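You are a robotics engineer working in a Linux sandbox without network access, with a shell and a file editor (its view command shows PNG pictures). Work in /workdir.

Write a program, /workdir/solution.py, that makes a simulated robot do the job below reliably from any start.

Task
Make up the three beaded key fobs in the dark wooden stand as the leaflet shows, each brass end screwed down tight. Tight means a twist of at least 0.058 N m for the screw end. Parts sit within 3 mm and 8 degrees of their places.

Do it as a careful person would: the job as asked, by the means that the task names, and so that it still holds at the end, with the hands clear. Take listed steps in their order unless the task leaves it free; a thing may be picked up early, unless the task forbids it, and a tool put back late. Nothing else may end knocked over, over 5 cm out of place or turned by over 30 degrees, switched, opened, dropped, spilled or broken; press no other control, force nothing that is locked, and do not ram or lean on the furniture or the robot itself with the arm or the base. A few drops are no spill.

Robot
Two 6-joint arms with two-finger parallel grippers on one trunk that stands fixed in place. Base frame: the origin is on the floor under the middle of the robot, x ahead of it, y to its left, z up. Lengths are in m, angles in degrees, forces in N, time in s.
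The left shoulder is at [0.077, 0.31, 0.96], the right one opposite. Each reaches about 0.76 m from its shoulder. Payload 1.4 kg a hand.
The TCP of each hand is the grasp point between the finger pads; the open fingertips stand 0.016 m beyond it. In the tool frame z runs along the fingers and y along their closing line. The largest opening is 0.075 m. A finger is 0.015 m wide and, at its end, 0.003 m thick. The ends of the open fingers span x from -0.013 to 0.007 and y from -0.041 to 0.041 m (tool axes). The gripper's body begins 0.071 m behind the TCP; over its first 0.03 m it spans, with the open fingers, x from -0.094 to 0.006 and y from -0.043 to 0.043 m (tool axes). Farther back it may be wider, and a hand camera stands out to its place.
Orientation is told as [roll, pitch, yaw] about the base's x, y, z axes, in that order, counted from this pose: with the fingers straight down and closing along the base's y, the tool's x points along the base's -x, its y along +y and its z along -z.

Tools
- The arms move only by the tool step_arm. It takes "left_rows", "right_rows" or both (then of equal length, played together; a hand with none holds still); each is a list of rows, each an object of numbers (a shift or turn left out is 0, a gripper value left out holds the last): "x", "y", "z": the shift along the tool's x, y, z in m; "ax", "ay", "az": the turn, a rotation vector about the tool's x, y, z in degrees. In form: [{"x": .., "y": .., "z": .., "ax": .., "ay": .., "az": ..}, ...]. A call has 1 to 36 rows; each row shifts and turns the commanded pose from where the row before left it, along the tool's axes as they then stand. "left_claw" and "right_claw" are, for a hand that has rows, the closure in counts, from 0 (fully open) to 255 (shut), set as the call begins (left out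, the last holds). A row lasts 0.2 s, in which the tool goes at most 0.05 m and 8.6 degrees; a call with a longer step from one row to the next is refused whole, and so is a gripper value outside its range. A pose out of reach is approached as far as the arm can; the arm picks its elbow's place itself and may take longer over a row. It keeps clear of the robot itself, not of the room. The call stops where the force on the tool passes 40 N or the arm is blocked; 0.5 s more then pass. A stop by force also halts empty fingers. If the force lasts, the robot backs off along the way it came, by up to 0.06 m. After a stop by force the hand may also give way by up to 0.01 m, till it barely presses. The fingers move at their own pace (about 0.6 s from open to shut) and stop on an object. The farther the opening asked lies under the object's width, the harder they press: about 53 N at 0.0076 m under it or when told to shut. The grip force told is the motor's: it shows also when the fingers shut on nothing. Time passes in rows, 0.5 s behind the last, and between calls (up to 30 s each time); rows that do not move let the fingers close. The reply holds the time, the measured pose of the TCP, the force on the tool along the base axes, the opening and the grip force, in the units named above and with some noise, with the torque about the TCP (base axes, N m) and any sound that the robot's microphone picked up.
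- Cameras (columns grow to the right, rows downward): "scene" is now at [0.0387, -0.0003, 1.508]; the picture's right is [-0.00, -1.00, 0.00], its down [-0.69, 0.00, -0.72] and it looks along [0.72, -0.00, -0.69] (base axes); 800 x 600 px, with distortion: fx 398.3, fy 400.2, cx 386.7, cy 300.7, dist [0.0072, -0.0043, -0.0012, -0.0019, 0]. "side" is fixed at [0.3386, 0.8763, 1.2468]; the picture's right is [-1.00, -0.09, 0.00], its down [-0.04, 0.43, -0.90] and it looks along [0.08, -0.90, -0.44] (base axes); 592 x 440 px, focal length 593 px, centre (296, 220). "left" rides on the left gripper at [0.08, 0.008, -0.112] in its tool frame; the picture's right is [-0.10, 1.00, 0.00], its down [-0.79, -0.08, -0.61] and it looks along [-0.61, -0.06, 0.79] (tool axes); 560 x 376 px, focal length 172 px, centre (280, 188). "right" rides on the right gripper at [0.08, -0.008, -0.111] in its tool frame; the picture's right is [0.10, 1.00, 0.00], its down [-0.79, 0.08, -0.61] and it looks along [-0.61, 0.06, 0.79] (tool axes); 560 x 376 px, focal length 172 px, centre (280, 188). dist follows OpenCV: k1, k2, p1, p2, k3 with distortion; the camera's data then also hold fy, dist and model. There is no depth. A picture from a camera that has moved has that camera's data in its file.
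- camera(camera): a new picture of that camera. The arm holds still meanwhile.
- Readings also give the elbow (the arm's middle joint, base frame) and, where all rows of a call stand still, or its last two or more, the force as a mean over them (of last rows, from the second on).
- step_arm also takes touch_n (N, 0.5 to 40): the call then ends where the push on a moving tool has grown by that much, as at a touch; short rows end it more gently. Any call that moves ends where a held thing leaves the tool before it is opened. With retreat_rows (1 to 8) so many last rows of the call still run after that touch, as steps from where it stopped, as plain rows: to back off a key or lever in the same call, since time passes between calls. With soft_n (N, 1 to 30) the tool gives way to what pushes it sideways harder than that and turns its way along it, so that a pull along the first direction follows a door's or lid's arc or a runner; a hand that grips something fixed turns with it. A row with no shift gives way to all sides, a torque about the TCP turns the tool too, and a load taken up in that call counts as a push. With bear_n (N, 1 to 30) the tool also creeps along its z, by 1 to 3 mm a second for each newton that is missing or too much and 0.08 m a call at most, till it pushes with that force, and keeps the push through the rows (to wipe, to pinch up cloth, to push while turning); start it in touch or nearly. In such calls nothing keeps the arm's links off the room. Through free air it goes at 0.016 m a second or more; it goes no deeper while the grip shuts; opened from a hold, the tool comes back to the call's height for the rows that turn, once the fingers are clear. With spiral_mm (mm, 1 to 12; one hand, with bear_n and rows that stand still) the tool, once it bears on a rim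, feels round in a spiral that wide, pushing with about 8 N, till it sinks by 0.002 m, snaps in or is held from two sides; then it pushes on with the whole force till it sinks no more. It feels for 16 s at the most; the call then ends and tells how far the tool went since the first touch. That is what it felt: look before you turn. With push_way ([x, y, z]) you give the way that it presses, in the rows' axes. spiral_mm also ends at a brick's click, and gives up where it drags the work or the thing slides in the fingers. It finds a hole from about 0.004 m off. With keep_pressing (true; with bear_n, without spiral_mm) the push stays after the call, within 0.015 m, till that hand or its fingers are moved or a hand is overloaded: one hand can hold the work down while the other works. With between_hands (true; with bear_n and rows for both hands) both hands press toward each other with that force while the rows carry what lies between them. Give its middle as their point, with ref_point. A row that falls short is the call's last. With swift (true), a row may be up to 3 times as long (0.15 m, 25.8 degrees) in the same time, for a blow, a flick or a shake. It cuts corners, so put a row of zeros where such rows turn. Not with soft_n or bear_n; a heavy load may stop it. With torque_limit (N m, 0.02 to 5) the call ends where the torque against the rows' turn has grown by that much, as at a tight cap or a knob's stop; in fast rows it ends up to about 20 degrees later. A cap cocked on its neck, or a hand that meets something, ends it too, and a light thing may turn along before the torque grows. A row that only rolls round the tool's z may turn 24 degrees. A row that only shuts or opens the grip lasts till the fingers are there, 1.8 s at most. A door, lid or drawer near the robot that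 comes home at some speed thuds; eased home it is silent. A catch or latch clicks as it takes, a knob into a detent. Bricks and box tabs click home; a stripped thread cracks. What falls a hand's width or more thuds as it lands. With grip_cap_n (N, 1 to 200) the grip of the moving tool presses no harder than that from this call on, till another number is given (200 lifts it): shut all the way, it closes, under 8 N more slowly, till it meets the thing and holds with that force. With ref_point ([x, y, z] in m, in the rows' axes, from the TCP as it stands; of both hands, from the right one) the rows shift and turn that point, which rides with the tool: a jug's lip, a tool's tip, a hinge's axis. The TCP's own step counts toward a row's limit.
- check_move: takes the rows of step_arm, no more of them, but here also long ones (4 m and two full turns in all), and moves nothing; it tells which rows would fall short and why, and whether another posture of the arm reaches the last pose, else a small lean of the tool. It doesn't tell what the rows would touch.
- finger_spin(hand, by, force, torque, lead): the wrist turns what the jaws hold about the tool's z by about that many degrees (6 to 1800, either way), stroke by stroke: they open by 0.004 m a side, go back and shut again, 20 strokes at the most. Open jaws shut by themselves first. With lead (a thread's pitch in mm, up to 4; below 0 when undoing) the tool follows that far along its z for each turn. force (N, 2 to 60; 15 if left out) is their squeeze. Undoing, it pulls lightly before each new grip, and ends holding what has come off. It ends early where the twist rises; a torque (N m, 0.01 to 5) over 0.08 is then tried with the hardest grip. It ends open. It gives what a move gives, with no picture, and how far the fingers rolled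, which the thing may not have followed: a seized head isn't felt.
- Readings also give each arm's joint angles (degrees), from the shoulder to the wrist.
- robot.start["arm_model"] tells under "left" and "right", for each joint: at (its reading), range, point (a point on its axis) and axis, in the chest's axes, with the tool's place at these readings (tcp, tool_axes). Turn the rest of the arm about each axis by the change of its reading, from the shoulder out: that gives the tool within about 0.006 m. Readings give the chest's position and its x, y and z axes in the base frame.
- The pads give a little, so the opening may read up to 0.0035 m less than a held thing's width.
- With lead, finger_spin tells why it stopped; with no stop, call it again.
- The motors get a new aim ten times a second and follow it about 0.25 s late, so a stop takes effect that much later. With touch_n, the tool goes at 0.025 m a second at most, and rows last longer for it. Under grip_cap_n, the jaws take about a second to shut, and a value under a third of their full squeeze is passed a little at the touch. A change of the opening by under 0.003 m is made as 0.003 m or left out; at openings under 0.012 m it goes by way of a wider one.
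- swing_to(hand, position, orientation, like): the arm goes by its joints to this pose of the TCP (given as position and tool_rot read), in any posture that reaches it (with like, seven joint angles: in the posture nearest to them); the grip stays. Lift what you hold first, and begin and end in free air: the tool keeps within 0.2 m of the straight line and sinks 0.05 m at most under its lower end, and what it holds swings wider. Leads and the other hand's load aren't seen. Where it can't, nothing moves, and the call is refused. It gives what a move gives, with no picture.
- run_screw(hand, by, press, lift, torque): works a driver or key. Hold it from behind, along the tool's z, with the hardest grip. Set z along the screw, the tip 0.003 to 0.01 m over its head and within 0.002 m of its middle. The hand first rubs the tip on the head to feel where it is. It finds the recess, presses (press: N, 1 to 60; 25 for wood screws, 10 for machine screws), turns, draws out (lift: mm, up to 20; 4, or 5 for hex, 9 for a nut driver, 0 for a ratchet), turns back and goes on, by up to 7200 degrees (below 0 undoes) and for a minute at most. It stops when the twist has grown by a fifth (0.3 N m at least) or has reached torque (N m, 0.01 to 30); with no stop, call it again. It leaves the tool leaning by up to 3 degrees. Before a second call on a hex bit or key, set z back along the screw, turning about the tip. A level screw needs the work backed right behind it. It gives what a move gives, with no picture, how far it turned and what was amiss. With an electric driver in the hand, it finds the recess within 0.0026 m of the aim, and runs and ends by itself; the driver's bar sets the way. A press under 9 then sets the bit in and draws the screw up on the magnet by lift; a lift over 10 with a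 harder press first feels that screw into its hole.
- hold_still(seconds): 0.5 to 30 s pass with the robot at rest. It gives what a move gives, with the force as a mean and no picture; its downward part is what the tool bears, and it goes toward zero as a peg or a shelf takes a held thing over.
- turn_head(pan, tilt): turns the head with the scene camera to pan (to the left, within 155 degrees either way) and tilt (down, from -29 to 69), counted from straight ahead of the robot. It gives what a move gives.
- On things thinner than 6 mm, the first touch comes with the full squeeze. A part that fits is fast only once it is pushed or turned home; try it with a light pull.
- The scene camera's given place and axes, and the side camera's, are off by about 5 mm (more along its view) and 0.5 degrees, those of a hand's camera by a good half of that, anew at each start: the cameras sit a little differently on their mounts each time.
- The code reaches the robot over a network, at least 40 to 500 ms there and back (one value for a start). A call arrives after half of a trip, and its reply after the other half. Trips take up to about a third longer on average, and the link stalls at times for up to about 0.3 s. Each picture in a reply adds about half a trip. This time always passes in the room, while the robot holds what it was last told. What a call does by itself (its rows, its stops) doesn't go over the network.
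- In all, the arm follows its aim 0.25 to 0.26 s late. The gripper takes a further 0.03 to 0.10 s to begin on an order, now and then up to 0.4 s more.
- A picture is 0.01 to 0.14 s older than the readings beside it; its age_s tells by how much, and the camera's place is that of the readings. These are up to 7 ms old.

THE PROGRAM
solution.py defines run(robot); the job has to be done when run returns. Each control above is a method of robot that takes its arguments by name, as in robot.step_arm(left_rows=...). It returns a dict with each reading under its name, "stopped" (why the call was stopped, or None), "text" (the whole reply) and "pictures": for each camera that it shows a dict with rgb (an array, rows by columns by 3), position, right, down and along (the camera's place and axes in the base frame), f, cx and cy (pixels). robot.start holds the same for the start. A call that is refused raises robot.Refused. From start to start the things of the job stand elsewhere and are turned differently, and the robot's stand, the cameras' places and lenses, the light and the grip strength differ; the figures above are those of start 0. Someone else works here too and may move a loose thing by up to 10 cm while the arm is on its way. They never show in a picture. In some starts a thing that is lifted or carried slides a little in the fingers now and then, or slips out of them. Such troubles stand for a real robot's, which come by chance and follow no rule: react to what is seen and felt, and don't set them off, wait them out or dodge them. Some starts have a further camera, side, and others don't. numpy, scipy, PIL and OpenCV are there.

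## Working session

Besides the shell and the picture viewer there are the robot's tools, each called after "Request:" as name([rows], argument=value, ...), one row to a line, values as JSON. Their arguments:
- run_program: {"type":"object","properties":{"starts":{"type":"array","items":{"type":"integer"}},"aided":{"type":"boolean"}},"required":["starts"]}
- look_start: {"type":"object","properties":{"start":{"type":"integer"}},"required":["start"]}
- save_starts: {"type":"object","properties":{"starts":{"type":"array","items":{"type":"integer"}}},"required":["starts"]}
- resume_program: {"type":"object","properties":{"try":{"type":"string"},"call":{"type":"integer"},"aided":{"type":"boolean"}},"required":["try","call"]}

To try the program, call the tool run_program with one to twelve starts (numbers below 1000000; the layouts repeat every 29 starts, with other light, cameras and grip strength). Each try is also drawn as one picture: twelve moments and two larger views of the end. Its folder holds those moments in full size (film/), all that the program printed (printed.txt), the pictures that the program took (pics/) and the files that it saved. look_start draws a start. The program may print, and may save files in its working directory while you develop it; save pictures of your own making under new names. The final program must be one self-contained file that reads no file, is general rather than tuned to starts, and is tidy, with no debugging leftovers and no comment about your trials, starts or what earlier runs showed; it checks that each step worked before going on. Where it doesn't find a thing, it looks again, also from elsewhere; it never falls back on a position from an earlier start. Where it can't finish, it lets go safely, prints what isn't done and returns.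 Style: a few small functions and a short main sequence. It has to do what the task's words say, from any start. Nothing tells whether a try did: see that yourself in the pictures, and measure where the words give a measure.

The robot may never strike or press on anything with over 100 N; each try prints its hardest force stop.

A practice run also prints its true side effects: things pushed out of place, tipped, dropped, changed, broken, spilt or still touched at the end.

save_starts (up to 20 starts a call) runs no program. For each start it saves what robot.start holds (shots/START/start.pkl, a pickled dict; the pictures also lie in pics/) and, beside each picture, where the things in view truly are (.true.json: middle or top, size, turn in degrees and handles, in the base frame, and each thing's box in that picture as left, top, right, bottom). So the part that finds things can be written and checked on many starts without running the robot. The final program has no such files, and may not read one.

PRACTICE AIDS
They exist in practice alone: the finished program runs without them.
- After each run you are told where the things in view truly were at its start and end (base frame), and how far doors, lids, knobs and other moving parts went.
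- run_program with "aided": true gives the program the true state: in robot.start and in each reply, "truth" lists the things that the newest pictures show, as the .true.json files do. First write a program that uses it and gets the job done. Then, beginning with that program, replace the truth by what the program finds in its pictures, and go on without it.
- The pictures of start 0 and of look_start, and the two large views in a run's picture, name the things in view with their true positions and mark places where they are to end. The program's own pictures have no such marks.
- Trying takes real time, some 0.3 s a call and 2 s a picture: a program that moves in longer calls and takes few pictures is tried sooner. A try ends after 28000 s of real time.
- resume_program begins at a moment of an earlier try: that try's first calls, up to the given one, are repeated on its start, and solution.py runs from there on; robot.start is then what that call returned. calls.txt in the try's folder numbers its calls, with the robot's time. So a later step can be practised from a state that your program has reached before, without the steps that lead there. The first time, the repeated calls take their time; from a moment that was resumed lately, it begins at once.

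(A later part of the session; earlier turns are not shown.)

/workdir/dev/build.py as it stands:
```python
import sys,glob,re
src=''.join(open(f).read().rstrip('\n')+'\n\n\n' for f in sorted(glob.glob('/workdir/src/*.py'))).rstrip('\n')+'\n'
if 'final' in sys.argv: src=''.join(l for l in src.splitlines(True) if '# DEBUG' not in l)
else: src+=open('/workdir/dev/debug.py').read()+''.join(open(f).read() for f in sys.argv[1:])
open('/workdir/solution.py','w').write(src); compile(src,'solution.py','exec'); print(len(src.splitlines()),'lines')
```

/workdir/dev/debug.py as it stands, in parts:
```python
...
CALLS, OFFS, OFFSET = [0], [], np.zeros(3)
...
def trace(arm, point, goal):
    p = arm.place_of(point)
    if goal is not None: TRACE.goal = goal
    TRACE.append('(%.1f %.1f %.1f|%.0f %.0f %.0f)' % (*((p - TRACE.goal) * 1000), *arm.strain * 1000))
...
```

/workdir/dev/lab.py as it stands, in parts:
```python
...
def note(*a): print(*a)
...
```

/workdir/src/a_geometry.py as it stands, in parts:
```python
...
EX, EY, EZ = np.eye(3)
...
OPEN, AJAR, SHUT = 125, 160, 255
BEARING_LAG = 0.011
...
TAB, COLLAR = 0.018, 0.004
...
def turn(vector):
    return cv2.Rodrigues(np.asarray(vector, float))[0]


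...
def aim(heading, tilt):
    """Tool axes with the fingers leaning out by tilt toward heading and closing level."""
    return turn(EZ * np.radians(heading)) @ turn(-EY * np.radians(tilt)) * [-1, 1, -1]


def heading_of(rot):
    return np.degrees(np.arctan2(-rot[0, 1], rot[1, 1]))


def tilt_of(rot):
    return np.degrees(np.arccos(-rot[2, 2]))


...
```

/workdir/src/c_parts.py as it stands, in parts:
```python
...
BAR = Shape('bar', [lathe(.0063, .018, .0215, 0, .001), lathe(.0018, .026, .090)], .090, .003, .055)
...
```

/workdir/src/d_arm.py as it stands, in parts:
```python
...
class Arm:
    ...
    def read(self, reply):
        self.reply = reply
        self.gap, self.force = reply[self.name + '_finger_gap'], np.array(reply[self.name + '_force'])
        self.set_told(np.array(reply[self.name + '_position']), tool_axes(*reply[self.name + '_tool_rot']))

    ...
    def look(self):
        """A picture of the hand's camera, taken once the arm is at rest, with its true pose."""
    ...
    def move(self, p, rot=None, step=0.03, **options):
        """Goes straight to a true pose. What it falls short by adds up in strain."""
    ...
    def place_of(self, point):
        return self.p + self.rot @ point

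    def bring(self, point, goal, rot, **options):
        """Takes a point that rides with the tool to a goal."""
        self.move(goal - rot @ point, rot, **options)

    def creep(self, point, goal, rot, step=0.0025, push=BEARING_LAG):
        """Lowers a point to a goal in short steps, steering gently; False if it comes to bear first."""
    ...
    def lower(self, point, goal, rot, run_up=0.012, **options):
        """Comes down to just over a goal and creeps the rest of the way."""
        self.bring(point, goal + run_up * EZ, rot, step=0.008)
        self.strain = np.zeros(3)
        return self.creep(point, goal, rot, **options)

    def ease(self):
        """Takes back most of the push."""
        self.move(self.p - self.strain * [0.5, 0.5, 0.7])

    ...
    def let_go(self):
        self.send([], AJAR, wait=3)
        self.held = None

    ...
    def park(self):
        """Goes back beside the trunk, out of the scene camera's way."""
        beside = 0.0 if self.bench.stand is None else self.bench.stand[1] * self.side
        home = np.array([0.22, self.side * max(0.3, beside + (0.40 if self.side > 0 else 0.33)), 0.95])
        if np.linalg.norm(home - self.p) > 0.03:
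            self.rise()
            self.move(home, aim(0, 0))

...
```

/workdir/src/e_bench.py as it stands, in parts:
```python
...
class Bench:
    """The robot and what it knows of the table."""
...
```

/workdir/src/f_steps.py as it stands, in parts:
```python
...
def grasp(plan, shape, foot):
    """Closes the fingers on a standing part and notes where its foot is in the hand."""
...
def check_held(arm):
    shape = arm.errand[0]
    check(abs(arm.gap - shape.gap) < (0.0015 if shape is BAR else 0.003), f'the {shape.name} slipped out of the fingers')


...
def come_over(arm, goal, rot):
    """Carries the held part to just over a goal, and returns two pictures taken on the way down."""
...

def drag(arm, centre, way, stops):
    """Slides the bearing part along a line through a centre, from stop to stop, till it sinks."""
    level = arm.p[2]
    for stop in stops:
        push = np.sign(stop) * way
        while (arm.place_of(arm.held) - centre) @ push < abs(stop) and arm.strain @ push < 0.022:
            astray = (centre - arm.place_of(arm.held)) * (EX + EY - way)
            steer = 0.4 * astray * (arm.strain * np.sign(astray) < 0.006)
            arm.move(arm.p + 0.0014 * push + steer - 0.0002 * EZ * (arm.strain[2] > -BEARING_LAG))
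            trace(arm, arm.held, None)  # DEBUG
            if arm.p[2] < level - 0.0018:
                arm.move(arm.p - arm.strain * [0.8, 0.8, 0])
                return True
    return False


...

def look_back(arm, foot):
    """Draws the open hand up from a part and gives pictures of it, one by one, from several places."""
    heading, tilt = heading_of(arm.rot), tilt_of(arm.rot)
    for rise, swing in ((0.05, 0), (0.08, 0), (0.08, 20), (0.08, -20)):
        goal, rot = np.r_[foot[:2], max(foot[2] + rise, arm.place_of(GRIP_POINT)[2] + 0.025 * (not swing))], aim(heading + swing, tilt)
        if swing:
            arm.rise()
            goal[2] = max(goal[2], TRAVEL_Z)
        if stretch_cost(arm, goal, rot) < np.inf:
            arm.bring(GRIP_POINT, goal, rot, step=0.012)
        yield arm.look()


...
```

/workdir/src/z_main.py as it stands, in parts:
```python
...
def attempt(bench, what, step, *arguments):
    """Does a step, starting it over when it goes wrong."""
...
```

Request:
run_program(starts=[29,11,18,40], aided=true)

```text
start 29: the program ran to its end; ended at 325 s after 261 calls; force stops 0; side effects: none; picture: runs/025_start29/film.png
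truly, at the start (base frame, m): bead bar middle [0.472, 0.06, 0.789], turned -85.0 degrees; bead bar middle [0.476, 0.01, 0.789], turned -85.0 degrees; bead bar middle [0.481, -0.04, 0.789], turned -85.0 degrees; black disc bead middle [0.558, 0.319, 0.749], turned 65.0 degrees; orange barrel bead middle [0.449, -0.261, 0.751], turned 111.0 degrees; white disc bead middle [0.514, -0.285, 0.749], turned 111.0 degrees; orange barrel bead middle [0.469, -0.307, 0.751], turned 111.0 degrees; black disc bead middle [0.513, 0.336, 0.749], turned 65.0 degrees; blue barrel bead middle [0.494, -0.246, 0.751], turned 111.0 degrees; white barrel bead middle [0.536, 0.272, 0.751], turned 65.0 degrees; red barrel bead middle [0.494, 0.294, 0.751], turned 65.0 degrees; blue barrel bead middle [0.586, -0.204, 0.751], turned 111.0 degrees; green barrel bead middle [0.445, 0.312, 0.751], turned 65.0 degrees; yellow barrel bead middle [0.601, -0.254, 0.751], turned 111.0 degrees; brown barrel bead middle [0.605, 0.299, 0.751], turned 65.0 degrees; green barrel bead middle [0.537, -0.225, 0.751], turned 111.0 degrees
truly, at the end (base frame, m): bead bar middle [0.6, 0.085, 0.793], turned -91.0 degrees; bead bar middle [0.6, -0.065, 0.793], turned -87.0 degrees; bead bar middle [0.6, 0.01, 0.793], turned -89.0 degrees; black disc bead middle [0.558, 0.319, 0.749], turned 65.0 degrees; orange barrel bead middle [0.449, -0.261, 0.751], turned 111.0 degrees; white disc bead middle [0.514, -0.285, 0.749], turned 111.0 degrees; orange barrel bead middle [0.469, -0.307, 0.751], turned 111.0 degrees; black disc bead middle [0.513, 0.336, 0.749], turned 65.0 degrees; blue barrel bead middle [0.494, -0.246, 0.751], turned 111.0 degrees; white barrel bead middle [0.536, 0.272, 0.751], turned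 65.0 degrees; red barrel bead middle [0.494, 0.294, 0.751], turned 65.0 degrees; blue barrel bead middle [0.586, -0.204, 0.751], turned 111.0 degrees; green barrel bead middle [0.445, 0.312, 0.751], turned 65.0 degrees; yellow barrel bead middle [0.601, -0.254, 0.751], turned 111.0 degrees; brown barrel bead middle [0.605, 0.299, 0.751], turned 65.0 degrees; green barrel bead middle [0.537, -0.225, 0.751], turned 111.0 degrees

start 11: the program ran to its end; ended at 444 s after 320 calls; force stops 0; side effects: none; picture: runs/025_start11/film.png
truly, at the start (base frame, m): bead bar middle [0.547, 0.116, 0.789], turned -81.0 degrees; bead bar middle [0.554, 0.066, 0.789], turned -81.0 degrees; bead bar middle [0.562, 0.017, 0.789], turned -81.0 degrees; black disc bead middle [0.573, 0.289, 0.749], turned 97.0 degrees; orange barrel bead middle [0.493, -0.303, 0.751], turned 122.0 degrees; white disc bead middle [0.562, -0.314, 0.749], turned 122.0 degrees; orange barrel bead middle [0.521, -0.344, 0.751], turned 122.0 degrees; black disc bead middle [0.526, 0.28, 0.749], turned 97.0 degrees; blue barrel bead middle [0.535, -0.28, 0.751], turned 122.0 degrees; white barrel bead middle [0.58, 0.238, 0.751], turned 97.0 degrees; red barrel bead middle [0.533, 0.234, 0.751], turned 97.0 degrees; blue barrel bead middle [0.616, -0.221, 0.751], turned 122.0 degrees; green barrel bead middle [0.482, 0.223, 0.751], turned 97.0 degrees; yellow barrel bead middle [0.641, -0.267, 0.751], turned 122.0 degrees; brown barrel bead middle [0.624, 0.298, 0.751], turned 97.0 degrees; green barrel bead middle [0.572, -0.251, 0.751], turned 122.0 degrees
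truly, at the end (base frame, m): bead bar middle [0.65, 0.086, 0.793], turned -88.0 degrees; bead bar middle [0.65, -0.065, 0.793], turned -90.0 degrees; bead bar middle [0.65, 0.01, 0.793], turned -90.0 degrees; black disc bead middle [0.573, 0.289, 0.749], turned 97.0 degrees; orange barrel bead middle [0.493, -0.303, 0.751], turned 122.0 degrees; white disc bead middle [0.562, -0.314, 0.749], turned 122.0 degrees; orange barrel bead middle [0.521, -0.344, 0.751], turned 122.0 degrees; black disc bead middle [0.526, 0.28, 0.749], turned 97.0 degrees; blue barrel bead middle [0.535, -0.28, 0.751], turned 122.0 degrees; white barrel bead middle [0.58, 0.238, 0.751], turned 97.0 degrees; red barrel bead middle [0.533, 0.234, 0.751], turned 97.0 degrees; blue barrel bead middle [0.616, -0.221, 0.751], turned 122.0 degrees; green barrel bead middle [0.482, 0.223, 0.751], turned 97.0 degrees; yellow barrel bead middle [0.641, -0.267, 0.751], turned 122.0 degrees; brown barrel bead middle [0.624, 0.298, 0.751], turned 97.0 degrees; green barrel bead middle [0.572, -0.251, 0.751], turned 122.0 degrees

start 18: the program ran to its end; ended at 888 s after 797 calls; force stops 0; side effects: none; picture: runs/025_start18/film.png
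truly, at the start (base frame, m): bead bar middle [0.466, -0.015, 0.789], turned -63.0 degrees; bead bar middle [0.489, -0.059, 0.789], turned -63.0 degrees; bead bar middle [0.512, -0.104, 0.789], turned -63.0 degrees; black disc bead middle [0.576, 0.209, 0.749], turned 82.0 degrees; orange barrel bead middle [0.463, -0.316, 0.751], turned 87.0 degrees; white disc bead middle [0.513, -0.365, 0.749], turned 87.0 degrees; orange barrel bead middle [0.462, -0.367, 0.751], turned 87.0 degrees; black disc bead middle [0.528, 0.213, 0.749], turned 82.0 degrees; blue barrel bead middle [0.51, -0.321, 0.751], turned 87.0 degrees; white barrel bead middle [0.568, 0.158, 0.751], turned 82.0 degrees; red barrel bead middle [0.522, 0.167, 0.751], turned 82.0 degrees; blue barrel bead middle [0.611, -0.32, 0.751], turned 87.0 degrees; green barrel bead middle [0.47, 0.17, 0.751], turned 82.0 degrees; yellow barrel bead middle [0.604, -0.371, 0.751], turned 87.0 degrees; brown barrel bead middle [0.627, 0.204, 0.751], turned 82.0 degrees; green barrel bead middle [0.558, -0.319, 0.751], turned 87.0 degrees
truly, at the end (base frame, m): bead bar middle [0.6, -0.015, 0.793], turned -89.0 degrees; bead bar middle [0.6, -0.09, 0.793], turned -90.0 degrees; bead bar middle [0.536, -0.098, 0.768], turned -72.0 degrees; black disc bead middle [0.576, 0.209, 0.749], turned 82.0 degrees; orange barrel bead middle [0.463, -0.316, 0.751], turned 87.0 degrees; white disc bead middle [0.513, -0.365, 0.749], turned 87.0 degrees; orange barrel bead middle [0.462, -0.367, 0.751], turned 87.0 degrees; black disc bead middle [0.528, 0.213, 0.749], turned 82.0 degrees; blue barrel bead middle [0.51, -0.321, 0.751], turned 87.0 degrees; white barrel bead middle [0.568, 0.158, 0.751], turned 82.0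 degrees; red barrel bead middle [0.522, 0.167, 0.751], turned 82.0 degrees; blue barrel bead middle [0.611, -0.32, 0.751], turned 87.0 degrees; green barrel bead middle [0.47, 0.17, 0.751], turned 82.0 degrees; yellow barrel bead middle [0.604, -0.371, 0.751], turned 87.0 degrees; brown barrel bead middle [0.627, 0.204, 0.751], turned 82.0 degrees; green barrel bead middle [0.558, -0.319, 0.751], turned 87.0 degrees
bar 3: the bar does not go into its slot
bar 3: no bar is where it was seen
bar 3: the fingers did not close on the bar
bar 3: the fingers did not close on the bar
bar 3: the fingers did not close on the bar
bar 3: no bar is where it was seen
The fobs are not finished: bar 3 is not done

start 40: the program ran to its end; ended at 205 s after 219 calls; force stops 0; side effects: none; picture: runs/025_start40/film.png
truly, at the start (base frame, m): bead bar middle [0.547, 0.116, 0.789], turned -81.0 degrees; bead bar middle [0.554, 0.066, 0.789], turned -81.0 degrees; bead bar middle [0.562, 0.017, 0.789], turned -81.0 degrees; black disc bead middle [0.573, 0.289, 0.749], turned 97.0 degrees; orange barrel bead middle [0.493, -0.303, 0.751], turned 122.0 degrees; white disc bead middle [0.561, -0.314, 0.749], turned 122.0 degrees; orange barrel bead middle [0.521, -0.345, 0.751], turned 122.0 degrees; black disc bead middle [0.527, 0.28, 0.749], turned 97.0 degrees; blue barrel bead middle [0.534, -0.28, 0.751], turned 122.0 degrees; white barrel bead middle [0.58, 0.238, 0.751], turned 97.0 degrees; red barrel bead middle [0.533, 0.234, 0.751], turned 97.0 degrees; blue barrel bead middle [0.616, -0.221, 0.751], turned 122.0 degrees; green barrel bead middle [0.482, 0.223, 0.751], turned 97.0 degrees; yellow barrel bead middle [0.641, -0.267,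 0.751], turned 122.0 degrees; brown barrel bead middle [0.624, 0.298, 0.751], turned 97.0 degrees; green barrel bead middle [0.572, -0.251, 0.751], turned 122.0 degrees
truly, at the end (base frame, m): bead bar middle [0.65, 0.084, 0.793], turned -90.0 degrees; bead bar middle [0.65, -0.065, 0.793], turned -91.0 degrees; bead bar middle [0.65, 0.01, 0.793], turned -90.0 degrees; black disc bead middle [0.573, 0.289, 0.749], turned 97.0 degrees; orange barrel bead middle [0.493, -0.303, 0.751], turned 122.0 degrees; white disc bead middle [0.561, -0.314, 0.749], turned 122.0 degrees; orange barrel bead middle [0.521, -0.345, 0.751], turned 122.0 degrees; black disc bead middle [0.527, 0.28, 0.749], turned 97.0 degrees; blue barrel bead middle [0.534, -0.28, 0.751], turned 122.0 degrees; white barrel bead middle [0.58, 0.238, 0.751], turned 97.0 degrees; red barrel bead middle [0.533, 0.234, 0.751], turned 97.0 degrees; blue barrel bead middle [0.616, -0.221, 0.751], turned 122.0 degrees; green barrel bead middle [0.482, 0.223, 0.751], turned 97.0 degrees; yellow barrel bead middle [0.641, -0.267, 0.751], turned 122.0 degrees; brown barrel bead middle [0.624, 0.298, 0.751], turned 97.0 degrees; green barrel bead middle [0.572, -0.251, 0.751], turned 122.0 degrees
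```

```bash
cd /workdir && for s in 29 11 18 40; do echo "== $s"; python3 - $s <<'E'
import sys,re
out=''
for l in open(f'runs/025_start{sys.argv[1]}/notes.txt'):
    if l.startswith('yaw error'): out+='\n'+l.strip()+': '
    elif l.startswith('depth'): out+=' D%.0f'%float(l.split()[1])
    elif l.startswith('twist'): out+=' t%.0f'%float(l.split()[1])
    elif '  slot #' in l: out+=' | slot '+re.search(r'#\d+',l)[0]+' tilt'+l.split()[-1]
    elif l.startswith('TROUBLE'): out+=' TROUBLE'
print(out)
E
done; awk '/===== bar 3/,/TROUBLE/' runs/025_start18/notes.txt | sed -n '4,44p' | grep -v ^twist | cut -c1-520
```

```text
== 29

yaw error 0:  | slot #83 tilt0 D5 t-21 t-18 t-15 t-21 t-27 t-29 t-32 t-24 D12
yaw error -6:  | slot #157 tilt0 D2 D6 t33 t35 t38 t33 t28 t25 t22 t29 D19
yaw error 4:  | slot #238 tilt1 D17
== 11

yaw error -5:  | slot #78 tilt0 D0 D4 t-27 t-24 t-21 t-27 t-32 t-36 t-38 t-30 D17
yaw error 0:  | slot #148 tilt0 D5 t26 t29 t32 t27 t21 t18 t15 t24 D13
yaw error -6:  | slot #219 tilt0 D2 D6 t21 t24 t26 t21 t16 t13 t10 t18 | slot #297 tilt2 D17
== 18

yaw error -5:  | slot #84 tilt0 D5 t16 t18 t21 t16 t10 t8 t5 t12 D19
yaw error 0:  | slot #179 tilt0 D16
yaw error -6:  | slot #227 tilt0 D-1 D2 | slot #307 tilt9 D1 | slot #381 tilt9 D1 | slot #462 tilt9 D1 | slot #547 tilt10 D1 TROUBLE D-0
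yaw error -6:  TROUBLE
yaw error -6:  TROUBLE
yaw error -6:  TROUBLE
yaw error -6:  TROUBLE
yaw error -6:  TROUBLE
== 40

yaw error 5:  | slot #80 tilt0 D-1 D11
yaw error -5:  | slot #136 tilt0 D11
yaw error 0:  | slot #185 tilt1 D-0 D11
plan right cost 0.6 [ 511.07 -105.07  744.5 ] headings 35 6 tilt 37 hold 0.05 
yaw error -6
  sight #204 bar score 0.61 [-0.5 -1.2  0. ] truth bead [-0.4 -2.3  0.1] tilt 0
  sight #207 bar score 0.63 [-0.8 -1.2  0. ] truth bead [-0.7 -2.3  0.1] tilt 0
   trace (0.1 -0.0 11.8|1 0 1) (-0.4 -1.1 8.7|1 1 2) (0.8 -0.4 7.2|0 1 1) (1.2 0.4 6.4|-1 1 -1) (0.1 -0.5 2.8|-0 1 0) (0.2 -0.2 0.2|-1 1 0)
held [34.5   0.   54.81] aside 0.255 gap 0.0026
  socket #220 bar score 0.89 [-0.9 -0.9 17. ] truth bead [ 1.4 -2.2 -9.9] tilt 1
  in hand #224 bar score 0.62 [0.  0.4 1.7] truth bead [-1.7 -2.5  0. ] tilt 0
  in hand #227 bar score 0.65 [0.  0.2 0.6] truth bead [-2.2 -2.7 -0.1] tilt 0
  slot #227 bar score 0.89 [ 0.1 -0.2  0. ] truth bead [ -1.9  -2.2 -12. ] tilt 0
   trace (-1.1 -1.5 20.8|1 1 0) (1.5 0.0 19.4|-1 0 -0) (-0.4 -0.2 17.6|-0 1 -0) (0.4 -0.1 16.2|-1 1 -1) (2.5 -1.1 16.9|-3 2 -4) (3.0 -0.8 16.2|-4 2 -5) (2.8 -0.2 16.7|-5 2 -7)
depth -0.709
   trace (2.8 0.2 16.5|-4 2 -7) (3.6 0.4 16.2|-3 1 -7) (5.6 0.5 16.2|-4 1 -8) (5.4 0.4 16.4|-5 1 -8) (5.5 0.2 16.8|-6 1 -9) (5.4 0.2 16.4|-7 1 -8) (5.5 0.1 16.0|-8 1 -8) (5.4 0.1 16.6|-9 1 -9) (4.8 0.1 16.5|-10 1 -9) (4.3 -0.0 16.5|-11 2 -9) (3.9 -0.1 16.4|-12 2 -9) (3.0 -0.3 16.7|-12 2 -10) (2.0 -0.6 16.3|-13 2 -9) (0.8 -1.0 16.2|-13 3 -10) (-1.0 -1.4 15.6|-12 4 -9) (-1.2 -1.0 15.6|-13 4 -9) (-1.0 -1.2 16.0|-15 5 -10) (-1.3 -0.9 15.4|-16 5 -10) (-1.4 -0.7 15.7|-17 5 -10) (-1.6 -0.6 15.9|-18 5 -10) (-3.1 -1.0 16.2|
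depth 2.2246
   trace (8.8 -1.9 13.4|-14 7 -8) (8.7 -1.8 13.4|-15 8 -8) (8.8 -1.8 13.3|-17 8 -9) (8.9 -1.9 13.0|-18 8 -8) (8.7 -2.3 13.1|-19 8 -9) (8.6 -2.3 12.8|-20 8 -9) (8.7 -2.2 13.5|-21 8 -9) (8.5 -2.3 12.9|-22 8 -9)
  in hand #304 bar score 0.64 [ 0.   0.6 -6.1] truth bead [ 2.3 -2.5  0.1] tilt 8
  in hand #307 bar score 0.65 [ 0.  -0.4 -5.7] truth bead [ 1.9 -1.4  0.4] tilt 9
  slot #307 bar score 0.89 [ 0.1 -0.1  0. ] truth bead [  3.2  -3.3 -12. ] tilt 9
   trace (0.5 -0.2 22.2|-1 0 -2) (0.7 -0.4 20.9|-1 1 -3) (0.9 -1.0 19.6|-2 2 -3) (-0.0 -0.9 17.4|-1 2 -3) (-0.2 -1.1 15.7|-1 3 -3) (-0.0 -1.0 15.6|-1 3 -5) (0.6 -0.8 15.4|-2 4 -7)
depth 0.5538
   trace (2.0 -0.6 15.2|-2 4 -7) (3.3 -0.2 15.3|-2 3 -7) (4.3 0.4 15.9|-1 3 -8) (6.0 -0.1 16.1|-4 4 -8) (5.9 -0.2 15.6|-5 4 -8) (6.2 -0.1 15.9|-6 4 -9) (6.3 -0.1 15.8|-8 4 -9) (6.2 -0.1 16.4|-8 4 -9) (6.2 -0.1 15.8|-9 4 -9) (5.9 0.2 15.9|-10 4 -9) (5.8 0.2 16.4|-11 4 -10) (5.7 0.1 16.0|-12 4 -10) (4.7 -0.0 15.9|-12 4 -10) (4.4 -0.3 16.0|-13 5 -10) (2.7 -0.7 15.7|-13 5 -10) (1.7 -1.0 16.1|-14 6 -11) (1.3 -1.2 16.1|-15 6 -11) (0.0 -1.4 16.0|-15 7 -11) (-1.0 -1.7 15.7|-15 7 -11) (-2.7 -2.1 16.2|-15 7 -11) (-3.1 -2.3 1
  in hand #379 bar score 0.61 [ 0.   0.2 -4. ] truth bead [ 2.7 -1.5  0.8] tilt 8
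  in hand #381 bar score 0.65 [ 0.   0.1 -1.1] truth bead [ 2.  -2.5  0.5] tilt 9
  slot #381 bar score 0.79 [0.3 0.1 0. ] truth bead [ 4.5 -3.2 -9. ] tilt 9
   trace (0.2 -0.3 24.3|0 0 -0) (0.6 -0.2 22.4|-0 0 -0) (0.7 -0.2 20.9|-0 1 -1) (-1.0 -0.7 17.0|1 1 1) (-0.8 -0.5 16.2|1 1 -0) (-0.5 -0.6 15.4|1 2 -1) (1.0 -1.0 15.9|-0 2 -4) (1.0 -0.7 15.6|-0 3 -6) (1.3 -0.2 15.5|-1 3 -8)
depth 0.5307
   trace (1.7 -0.2 15.5|0 3 -8) (2.7 -0.2 15.4|1 3 -8) (3.9 0.2 15.5|1 2 -8) (5.5 -0.0 15.3|1 3 -8) (5.5 0.3 15.1|-1 2 -8) (6.0 0.3 15.2|-3 2 -8) (6.2 0.5 15.5|-4 2 -9) (6.4 0.5 15.7|-5 2 -9) (6.5 0.5 15.5|-7 2 -9) (6.7 0.5 15.4|-8 2 -9) (6.7 0.5 16.0|-9 2 -10) (6.6 0.6 15.8|-10 1 -10) (6.5 0.4 15.7|-11 1 -10) (6.5 0.5 15.8|-12 1 -10) (6.5 0.8 16.1|-13 1 -11) (5.9 0.3 16.1|-14 1 -11) (4.1 -0.2 16.1|-13 2 -11) (2.7 -0.5 15.9|-13 2 -11) (2.4 -0.7 15.8|-14 3 -11) (0.9 -0.7 15.7|-14 3 -11) (0.3 -1.0 15.8|-15 3 -11) (-1
  in hand #460 bar score 0.62 [ 0.   0.4 -5.4] truth bead [ 2.3 -1.5  0.6] tilt 9
  in hand #462 bar score 0.64 [ 0.  -0.5 -0.8] truth bead [ 1.6 -1.2  0.3] tilt 9
  slot #462 bar score 0.89 [-0.3  0.   0. ] truth bead [  1.2  -2.2 -13. ] tilt 9
   trace (0.5 -0.5 23.6|-0 0 -0) (0.4 -0.6 20.6|-0 1 1) (-0.8 -0.4 17.5|0 1 2) (0.6 -1.6 15.9|-1 2 2) (1.0 -1.2 15.7|-1 2 -0) (1.4 -0.9 15.4|-2 3 -2) (1.6 -1.1 15.2|-3 3 -4) (2.2 -0.4 15.7|-4 4 -6) (2.1 -0.4 15.3|-5 4 -8)
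depth 0.7319
   trace (2.1 0.0 14.9|-4 4 -8) (2.8 -0.1 15.2|-3 4 -8) (3.1 -0.1 15.5|-2 4 -8) (3.8 -0.1 15.2|-1 4 -8) (5.3 -0.1 15.1|-2 4 -9) (5.7 0.1 15.6|-3 4 -9) (6.1 0.3 15.6|-5 3 -9) (6.3 0.3 15.4|-6 3 -9) (6.8 0.4 15.8|-7 3 -10) (6.9 0.5 15.3|-9 3 -10) (6.8 0.4 15.6|-10 3 -10) (7.0 0.4 15.6|-11 3 -10) (7.0 0.5 15.5|-12 3 -10) (6.9 0.1 15.5|-13 3 -11) (6.9 0.2 15.9|-14 3 -11) (6.8 0.2 15.9|-15 3 -11) (6.4 0.3 15.7|-16 3 -11) (5.5 0.0 15.9|-17 3 -11) (4.1 -0.0 16.0|-17 3 -11) (2.9 -0.2 15.8|-17 4 -11) (1.8 -0.9 15.8|-17 4 -1
  in hand #544 bar score 0.63 [ 0.   0.4 -3.4] truth bead [ 2.1 -1.9  1. ] tilt 9
  in hand #547 bar score 0.63 [ 0.  -0.2 -2.4] truth bead [ 1.6 -1.6  0.9] tilt 10
  slot #547 bar score 0.88 [-0.6  0.   0. ] truth bead [  2.6  -1.2 -10. ] tilt 10
   trace (1.3 -0.6 23.4|-1 0 0) (0.4 -0.8 20.9|-0 1 1) (0.5 -0.7 19.4|-1 1 1) (-0.7 -0.4 15.4|0 1 3) (0.0 -0.6 16.0|-0 2 -0) (0.2 -0.6 15.2|-0 2 -1) (0.7 -0.4 15.5|-1 2 -4) (1.1 -0.4 15.4|-2 3 -5) (1.9 -0.2 15.3|-2 3 -7)
depth 0.6858
   trace (2.4 -0.3 15.2|-2 3 -7) (3.2 -0.0 15.4|-1 3 -8) (4.7 -0.0 15.8|-1 3 -8) (5.2 0.3 15.4|-3 3 -8) (5.5 0.2 15.5|-4 3 -8) (5.8 0.5 15.7|-5 3 -9) (6.0 0.5 15.4|-7 2 -9) (6.1 0.5 15.6|-8 2 -9) (6.3 0.6 16.0|-9 2 -10) (6.3 0.5 15.7|-11 2 -10) (6.3 0.4 15.9|-11 2 -10) (6.3 0.5 16.2|-13 2 -10) (6.2 0.5 15.8|-14 2 -10) (6.2 0.5 15.6|-15 2 -10) (5.6 0.4 16.2|-15 2 -11) (4.8 0.3 16.3|-16 2 -11) (4.3 -0.4 16.0|-17 2 -11) (3.1 -0.8 16.4|-17 3 -11) (0.9 -0.6 15.6|-16 3 -11) (0.1 -0.8 15.9|-17 3 -11) (-1.6 -1.3 15.9|-16 4
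TROUBLE bar 3 the bar does not go into its slot
===== bar 3 t 760.9 762.9
```

```bash
cd /workdir && export OMP_NUM_THREADS=1 && python3 - <<'E'
p='src/f_steps.py'; s=open(p).read()
a=s.index("def drag("); b=s.index("def look_back(")
s=s[:a]+'''def drag(arm, centre, way, stops, sway):
    """Slides the bearing part, swaying it, along a line through a centre from stop to stop till it sinks."""
    level, rot, swings = arm.p[2], arm.rot, itertools.cycle(np.radians(sway) * np.array([0.5, 1, 0.5, -0.5, -1, -0.5]))
    for stop in stops:
        push = np.sign(stop) * way
        while (arm.place_of(arm.held) - centre) @ push < abs(stop) and arm.strain @ push < 0.022:
            here = arm.place_of(arm.held)
            astray = (centre - here) * (EX + EY - way)
            steer = 0.4 * astray * (arm.strain * np.sign(astray) < 0.006) - 0.0002 * EZ * (arm.strain[2] > -BEARING_LAG)
            arm.bring(arm.held, here + 0.0014 * push + steer, turn(EZ * next(swings)) @ rot if sway else arm.rot)
            trace(arm, arm.held, None)  # DEBUG
            if arm.p[2] < level - 0.0018:
                arm.move(arm.p - arm.strain * [0.8, 0.8, 0])
                return True
    return False


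'''+s[b:]
open(p,'w').write(s)
E
cat > dev/x_bars2.py <<'E'

def push_into_slot(arm, slot, rot):
    goal = slot - (TAB - 0.002) * EZ
    arm.lower(arm.held, goal - 0.0006 * EX, rot, run_up=TAB + 0.006, step=0.002, push=0.007)
    for _ in range(4):
        depth = slot[2] - arm.place_of(arm.held)[2]
        note('depth', depth * 1000)
        check_held(arm)
        if depth > 0.009:
            return True
        way, reach, sway = (EX, 0.005, SWAY[0]) if depth < 0.0025 else (EY, 0.004, 0)
        if not drag(arm, slot, way, reach * np.array([0.7, -0.7, 1, -1]), sway):
            return False
        arm.strain[2] = max(arm.strain[2], -0.003)
        arm.creep(arm.held, goal, aim(heading_of(arm.rot), tilt_of(rot)), step=0.002, push=0.008)
    return False
SWAY = [6]
def bar_truth(view, foot):
    t = min((t for t in view.truth if t['name'] == 'bead bar'), key=lambda t: np.linalg.norm(np.array(t['centre'])[:2] - foot[:2]))
    return [v for k, v in t.items() if 'turn' in k or 'yaw' in k][0] + 90, t['tilt']
_plan_any = plan_any
PLANS = []
def plan_any(*a, **k):
    PLANS.append(_plan_any(*a, **k)); return PLANS[-1]
def _run(robot):
    bench = Bench(robot); rng = np.random.default_rng(1)
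    attempt(bench, 'finding the stand', Bench.settle_in)
    for fob in (0, 2):
        attempt(bench, f'bar {fob + 1}', set_bar, fob)
        plan = PLANS[-1]._replace(first=PLANS[-1].second); arm = plan.arm; slot = bench.slots[fob]
        for n in range(6):
            grasp(plan, BAR, slot - TAB * EZ); arm.move(arm.p + 0.036 * EZ, step=0.008)
            e, dx = (6, -6, 0)[n % 3], (0.002, -0.002)[n % 2]
            rot = turn(EZ * np.radians(e)) @ plan.second; c0 = CALLS[0]; log = []
            for k in range(4):
                v = come_over(arm, slot, rot if k < 2 else plan.second)[-1]; log.append(bar_truth(v, slot))
                ok = push_into_slot(arm, slot + dx * EX * (k < 2), rot if k < 2 else plan.second)
                if ok: break
            log.append(bar_truth(arm.look(), slot))
            note('RESULT', arm.name, 'e', e, 'dx', dx, ok, 'calls', CALLS[0] - c0, log)
            if not ok: return
            arm.ease(); arm.let_go(); arm.move(arm.p + 0.015 * EZ, claw=OPEN); arm.look()
        arm.park()
E
python3 dev/build.py dev/x_bars2.py
```

```text
1351 lines
```

Request:
run_program(starts=[18,29], aided=true)

```text
start 18: the program ran to its end; ended at 962 s after 903 calls; force stops 0; side effects: none; picture: runs/026_start18/film.png
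truly, at the start (base frame, m): bead bar middle [0.466, -0.015, 0.789], turned -63.0 degrees; bead bar middle [0.489, -0.059, 0.789], turned -63.0 degrees; bead bar middle [0.512, -0.104, 0.789], turned -63.0 degrees; black disc bead middle [0.576, 0.209, 0.749], turned 82.0 degrees; orange barrel bead middle [0.463, -0.316, 0.751], turned 87.0 degrees; white disc bead middle [0.513, -0.365, 0.749], turned 87.0 degrees; orange barrel bead middle [0.462, -0.367, 0.751], turned 87.0 degrees; black disc bead middle [0.528, 0.213, 0.749], turned 82.0 degrees; blue barrel bead middle [0.51, -0.321, 0.751], turned 87.0 degrees; white barrel bead middle [0.568, 0.158, 0.751], turned 82.0 degrees; red barrel bead middle [0.522, 0.167, 0.751], turned 82.0 degrees; blue barrel bead middle [0.611, -0.32, 0.751], turned 87.0 degrees; green barrel bead middle [0.47, 0.17, 0.751], turned 82.0 degrees; yellow barrel bead middle [0.604, -0.371, 0.751], turned 87.0 degrees; brown barrel bead middle [0.627, 0.204, 0.751], turned 82.0 degrees; green barrel bead middle [0.558, -0.319, 0.751], turned 87.0 degrees
truly, at the end (base frame, m): bead bar middle [0.6, -0.015, 0.793], turned -89.0 degrees; bead bar middle [0.6, -0.165, 0.793], turned -91.0 degrees; bead bar middle [0.511, -0.104, 0.789], turned -62.0 degrees; black disc bead middle [0.576, 0.209, 0.749], turned 82.0 degrees; orange barrel bead middle [0.463, -0.316, 0.751], turned 87.0 degrees; white disc bead middle [0.513, -0.365, 0.749], turned 87.0 degrees; orange barrel bead middle [0.462, -0.367, 0.751], turned 87.0 degrees; black disc bead middle [0.528, 0.213, 0.749], turned 82.0 degrees; blue barrel bead middle [0.51, -0.321, 0.751], turned 87.0 degrees; white barrel bead middle [0.568, 0.158, 0.751], turned 82.0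 degrees; red barrel bead middle [0.522, 0.167, 0.751], turned 82.0 degrees; blue barrel bead middle [0.611, -0.32, 0.751], turned 87.0 degrees; green barrel bead middle [0.47, 0.17, 0.751], turned 82.0 degrees; yellow barrel bead middle [0.604, -0.371, 0.751], turned 87.0 degrees; brown barrel bead middle [0.627, 0.204, 0.751], turned 82.0 degrees; green barrel bead middle [0.558, -0.319, 0.751], turned 87.0 degrees

start 29: the program ran to its end; ended at 949 s after 838 calls; force stops 0; side effects: none; picture: runs/026_start29/film.png
truly, at the start (base frame, m): bead bar middle [0.472, 0.06, 0.789], turned -85.0 degrees; bead bar middle [0.476, 0.01, 0.789], turned -85.0 degrees; bead bar middle [0.481, -0.04, 0.789], turned -85.0 degrees; black disc bead middle [0.558, 0.319, 0.749], turned 65.0 degrees; orange barrel bead middle [0.449, -0.261, 0.751], turned 111.0 degrees; white disc bead middle [0.514, -0.285, 0.749], turned 111.0 degrees; orange barrel bead middle [0.469, -0.307, 0.751], turned 111.0 degrees; black disc bead middle [0.513, 0.336, 0.749], turned 65.0 degrees; blue barrel bead middle [0.494, -0.246, 0.751], turned 111.0 degrees; white barrel bead middle [0.536, 0.272, 0.751], turned 65.0 degrees; red barrel bead middle [0.494, 0.294, 0.751], turned 65.0 degrees; blue barrel bead middle [0.586, -0.204, 0.751], turned 111.0 degrees; green barrel bead middle [0.445, 0.312, 0.751], turned 65.0 degrees; yellow barrel bead middle [0.601, -0.254, 0.751], turned 111.0 degrees; brown barrel bead middle [0.605, 0.299, 0.751], turned 65.0 degrees; green barrel bead middle [0.537, -0.225, 0.751], turned 111.0 degrees
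truly, at the end (base frame, m): bead bar middle [0.6, 0.085, 0.793], turned -90.0 degrees; bead bar middle [0.474, 0.009, 0.789], turned -85.0 degrees; bead bar middle [0.6, -0.066, 0.793], turned -91.0 degrees; black disc bead middle [0.558, 0.319, 0.749], turned 65.0 degrees; orange barrel bead middle [0.449, -0.261, 0.751], turned 111.0 degrees; white disc bead middle [0.514, -0.285, 0.749], turned 111.0 degrees; orange barrel bead middle [0.469, -0.307, 0.751], turned 111.0 degrees; black disc bead middle [0.513, 0.336, 0.749], turned 65.0 degrees; blue barrel bead middle [0.494, -0.246, 0.751], turned 111.0 degrees; white barrel bead middle [0.536, 0.272, 0.751], turned 65.0 degrees; red barrel bead middle [0.494, 0.294, 0.751], turned 65.0 degrees; blue barrel bead middle [0.586, -0.204, 0.751], turned 111.0 degrees; green barrel bead middle [0.445, 0.312, 0.751], turned 65.0 degrees; yellow barrel bead middle [0.601, -0.254, 0.751], turned 111.0 degrees; brown barrel bead middle [0.605, 0.299, 0.751], turned 65.0 degrees; green barrel bead middle [0.537, -0.225, 0.751], turned 111.0 degrees
```

```bash
cd /workdir && cat > /tmp/r.sh <<'E'
for d in runs/$1_*; do echo "== $d"; awk '/^depth/{s=s" "sprintf("%.0f",$2)} /^RESULT/{print $0, " D:", s; s=""} /Error|Trouble|TROUBLE/{print} /confirm/{s=""}' $d/notes.txt; done
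E
bash /tmp/r.sh 026
```

```text
== runs/026_start18
RESULT right e 6 dx 0.002 True calls 34 [(6.0, 1), (0.0, 1)]  D:  -1 15
RESULT right e -6 dx -0.002 True calls 24 [(-6.0, 0), (0.0, 1)]  D:  1 11
RESULT right e 0 dx 0.002 True calls 34 [(-1.0, 0), (2.0, 0)]  D:  1 18
RESULT right e 6 dx -0.002 True calls 95 [(7.0, 0), (3.0, 1)]  D:  1 5 12
RESULT right e -6 dx 0.002 True calls 36 [(-4.0, 0), (3.0, 0)]  D:  0 18
RESULT right e 0 dx -0.002 True calls 31 [(3.0, 0), (-1.0, 0)]  D:  1 13
RESULT right e 6 dx 0.002 True calls 34 [(6.0, 0), (1.0, 0)]  D:  0 15
RESULT right e -6 dx -0.002 True calls 24 [(-8.0, 1), (-4.0, 0)]  D:  1 12
RESULT right e 0 dx 0.002 True calls 26 [(1.0, 0), (-4.0, 1)]  D:  1 16
RESULT right e 6 dx -0.002 True calls 24 [(2.0, 0), (1.0, 0)]  D:  15
RESULT right e -6 dx 0.002 True calls 88 [(-8.0, 1), (-4.0, 3)]  D:  -0 4 11
RESULT right e 0 dx -0.002 True calls 44 [(-4.0, 1), (-4.0, 0)]  D:  5 11
== runs/026_start29
RESULT left e 6 dx 0.002 True calls 57 [(5.0, 1), (4.0, 0)]  D:  0 6 12
RESULT left e -6 dx -0.002 True calls 32 [(-6.0, 0), (-4.0, 0)]  D:  0 4 12
RESULT left e 0 dx 0.002 True calls 35 [(-1.0, 0), (0.0, 0)]  D:  1 18
RESULT left e 6 dx -0.002 True calls 38 [(5.0, 0), (-1.0, 0)]  D:  2 4 12
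RESULT left e -6 dx 0.002 True calls 34 [(-5.0, 0), (0.0, 0)]  D:  1 17
RESULT left e 0 dx -0.002 True calls 22 [(-1.0, 0), (-1.0, 0)]  D:  10
RESULT right e 6 dx 0.002 True calls 43 [(7.0, 0), (4.0, 1)]  D:  1 13
RESULT right e -6 dx -0.002 True calls 29 [(-3.0, 1), (4.0, 0)]  D:  1 5 12
RESULT right e 0 dx 0.002 True calls 51 [(3.0, 0), (1.0, 0)]  D:  1 19
RESULT right e 6 dx -0.002 True calls 27 [(10.0, 0), (4.0, 0)]  D:  2 15
RESULT right e -6 dx 0.002 True calls 33 [(-2.0, 0), (2.0, 1)]  D:  1 17
RESULT right e 0 dx -0.002 True calls 25 [(3.0, 0), (2.0, 1)]  D:  11
```

```bash
cd /workdir && sed -i 's/(EY, 0.004, 0)/(EY, 0.004, 6)/; s/e, dx = (6, -6, 0)\[n % 3\], (0.002, -0.002)\[n % 2\]/e, dx = (6, -6, 0)[n % 3], (np.array([0.002, 0.001, 0]), np.array([-0.001, -0.0015, 0]))[n % 2]/; s/slot + dx \* EX \* (k < 2)/slot + dx * (k < 2)/' dev/x_bars2.py && python3 dev/build.py dev/x_bars2.py
```

```text
1351 lines
```

Request:
run_program(starts=[11,29], aided=true)

```text
start 11: the program ran to its end; ended at 1303 s after 996 calls; force stops 0; side effects: none; picture: runs/027_start11/film.png
truly, at the start (base frame, m): bead bar middle [0.547, 0.116, 0.789], turned -81.0 degrees; bead bar middle [0.554, 0.066, 0.789], turned -81.0 degrees; bead bar middle [0.562, 0.017, 0.789], turned -81.0 degrees; black disc bead middle [0.573, 0.289, 0.749], turned 97.0 degrees; orange barrel bead middle [0.493, -0.303, 0.751], turned 122.0 degrees; white disc bead middle [0.562, -0.314, 0.749], turned 122.0 degrees; orange barrel bead middle [0.521, -0.344, 0.751], turned 122.0 degrees; black disc bead middle [0.526, 0.28, 0.749], turned 97.0 degrees; blue barrel bead middle [0.535, -0.28, 0.751], turned 122.0 degrees; white barrel bead middle [0.58,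 0.238, 0.751], turned 97.0 degrees; red barrel bead middle [0.533, 0.234, 0.751], turned 97.0 degrees; blue barrel bead middle [0.616, -0.221, 0.751], turned 122.0 degrees; green barrel bead middle [0.482, 0.223, 0.751], turned 97.0 degrees; yellow barrel bead middle [0.641, -0.267, 0.751], turned 122.0 degrees; brown barrel bead middle [0.624, 0.298, 0.751], turned 97.0 degrees; green barrel bead middle [0.572, -0.251, 0.751], turned 122.0 degrees
truly, at the end (base frame, m): bead bar middle [0.65, 0.086, 0.793], turned -90.0 degrees; bead bar middle [0.55, 0.068, 0.789], turned -81.0 degrees; bead bar middle [0.65, -0.065, 0.793], turned -92.0 degrees; black disc bead middle [0.573, 0.289, 0.749], turned 97.0 degrees; orange barrel bead middle [0.493, -0.303, 0.751], turned 122.0 degrees; white disc bead middle [0.562, -0.314, 0.749], turned 122.0 degrees; orange barrel bead middle [0.521, -0.344, 0.751], turned 122.0 degrees; black disc bead middle [0.526, 0.28, 0.749], turned 97.0 degrees; blue barrel bead middle [0.535, -0.28, 0.751], turned 122.0 degrees; white barrel bead middle [0.58, 0.238, 0.751], turned 97.0 degrees; red barrel bead middle [0.533, 0.234, 0.751], turned 97.0 degrees; blue barrel bead middle [0.616, -0.221, 0.751], turned 122.0 degrees; green barrel bead middle [0.482, 0.223, 0.751], turned 97.0 degrees; yellow barrel bead middle [0.641, -0.267, 0.751], turned 122.0 degrees; brown barrel bead middle [0.624, 0.298, 0.751], turned 97.0 degrees; green barrel bead middle [0.572, -0.251, 0.751], turned 122.0 degrees

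start 29: the program ran to its end; ended at 994 s after 872 calls; force stops 0; side effects: none; picture: runs/027_start29/film.png
truly, at the start (base frame, m): bead bar middle [0.472, 0.06, 0.789], turned -85.0 degrees; bead bar middle [0.476, 0.01, 0.789], turned -85.0 degrees; bead bar middle [0.481, -0.04, 0.789], turned -85.0 degrees; black disc bead middle [0.558, 0.319, 0.749], turned 65.0 degrees; orange barrel bead middle [0.449, -0.261, 0.751], turned 111.0 degrees; white disc bead middle [0.514, -0.285, 0.749], turned 111.0 degrees; orange barrel bead middle [0.469, -0.307, 0.751], turned 111.0 degrees; black disc bead middle [0.513, 0.336, 0.749], turned 65.0 degrees; blue barrel bead middle [0.494, -0.246, 0.751], turned 111.0 degrees; white barrel bead middle [0.536, 0.272, 0.751], turned 65.0 degrees; red barrel bead middle [0.494, 0.294, 0.751], turned 65.0 degrees; blue barrel bead middle [0.586, -0.204, 0.751], turned 111.0 degrees; green barrel bead middle [0.445, 0.312, 0.751], turned 65.0 degrees; yellow barrel bead middle [0.601, -0.254, 0.751], turned 111.0 degrees; brown barrel bead middle [0.605, 0.299, 0.751], turned 65.0 degrees; green barrel bead middle [0.537, -0.225, 0.751], turned 111.0 degrees
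truly, at the end (base frame, m): bead bar middle [0.6, 0.085, 0.793], turned -90.0 degrees; bead bar middle [0.473, 0.009, 0.789], turned -85.0 degrees; bead bar middle [0.6, -0.066, 0.793], turned -90.0 degrees; black disc bead middle [0.558, 0.319, 0.749], turned 65.0 degrees; orange barrel bead middle [0.449, -0.261, 0.751], turned 111.0 degrees; white disc bead middle [0.514, -0.285, 0.749], turned 111.0 degrees; orange barrel bead middle [0.469, -0.307, 0.751], turned 111.0 degrees; black disc bead middle [0.513, 0.336, 0.749], turned 65.0 degrees; blue barrel bead middle [0.494, -0.246, 0.751], turned 111.0 degrees; white barrel bead middle [0.536, 0.272, 0.751], turned 65.0 degrees; red barrel bead middle [0.494, 0.294, 0.751], turned 65.0 degrees; blue barrel bead middle [0.586, -0.204, 0.751], turned 111.0 degrees; green barrel bead middle [0.445, 0.312, 0.751], turned 65.0 degrees; yellow barrel bead middle [0.601, -0.254, 0.751], turned 111.0 degrees; brown barrel bead middle [0.605, 0.299, 0.751], turned 65.0 degrees; green barrel bead middle [0.537, -0.225, 0.751], turned 111.0 degrees
```

```bash
cd /workdir && bash /tmp/r.sh 027
```

```text
== runs/027_start11
RESULT left e 6 dx [0. 0. 0.] True calls 133 [(5.0, 4), (2.0, 4), (0.0, 5)]  D:  -3 -3 2 8 14
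RESULT left e -6 dx [-0. -0.  0.] True calls 26 [(-9.0, 0), (-4.0, 0)]  D:  2 15
RESULT left e 0 dx [0. 0. 0.] True calls 32 [(-4.0, 0), (-1.0, 0)]  D:  1 17
RESULT left e 6 dx [-0. -0.  0.] True calls 46 [(5.0, 0), (-2.0, 0)]  D:  4 12
RESULT left e -6 dx [0. 0. 0.] True calls 44 [(-6.0, 0), (-3.0, 1)]  D:  1 6 13
RESULT left e 0 dx [-0. -0.  0.] True calls 24 [(0.0, 0), (-1.0, 0)]  D:  11
RESULT right e 6 dx [0. 0. 0.] True calls 38 [(6.0, 1), (1.0, 0)]  D:  0 11
RESULT right e -6 dx [-0. -0.  0.] True calls 23 [(-3.0, 1), (-2.0, 1)]  D:  12
RESULT right e 0 dx [0. 0. 0.] True calls 64 [(4.0, 1), (3.0, 2)]  D:  0 5 12
RESULT right e 6 dx [-0. -0.  0.] True calls 125 [(7.0, 1), (11.0, 1), (-1.0, 1)]  D:  -2 1 2 6 18
RESULT right e -6 dx [0. 0. 0.] True calls 35 [(-3.0, 2), (1.0, 1)]  D:  0 17
RESULT right e 0 dx [-0. -0.  0.] True calls 29 [(4.0, 1), (-1.0, 1)]  D:  5 12
== runs/027_start29
RESULT left e 6 dx [0. 0. 0.] True calls 45 [(2.0, 0), (-2.0, 1)]  D:  1 5 19
RESULT left e -6 dx [-0. -0.  0.] True calls 39 [(-9.0, 0), (-4.0, 0)]  D:  2 5 19
RESULT left e 0 dx [0. 0. 0.] True calls 21 [(-4.0, 0), (-4.0, 0)]  D:  17
RESULT left e 6 dx [-0. -0.  0.] True calls 72 [(2.0, 0), (3.0, 1)]  D:  5 18
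RESULT left e -6 dx [0. 0. 0.] True calls 43 [(-8.0, 0), (0.0, 0)]  D:  1 5 18
RESULT left e 0 dx [-0. -0.  0.] True calls 71 [(-1.0, 0), (-4.0, 1)]  D:  2 5 16
RESULT right e 6 dx [0. 0. 0.] True calls 38 [(6.0, 1), (2.0, 1)]  D:  1 17
RESULT right e -6 dx [-0. -0.  0.] True calls 29 [(-3.0, 1), (0.0, 0)]  D:  1 5 12
RESULT right e 0 dx [0. 0. 0.] True calls 22 [(3.0, 0), (3.0, 0)]  D:  12
RESULT right e 6 dx [-0. -0.  0.] True calls 33 [(10.0, 0), (-2.0, 0)]  D:  1 5 16
RESULT right e -6 dx [0. 0. 0.] True calls 44 [(-3.0, 1), (1.0, 0)]  D:  1 5 12
RESULT right e 0 dx [-0. -0.  0.] True calls 26 [(3.0, 1), (0.0, 1)]  D:  5 18
```

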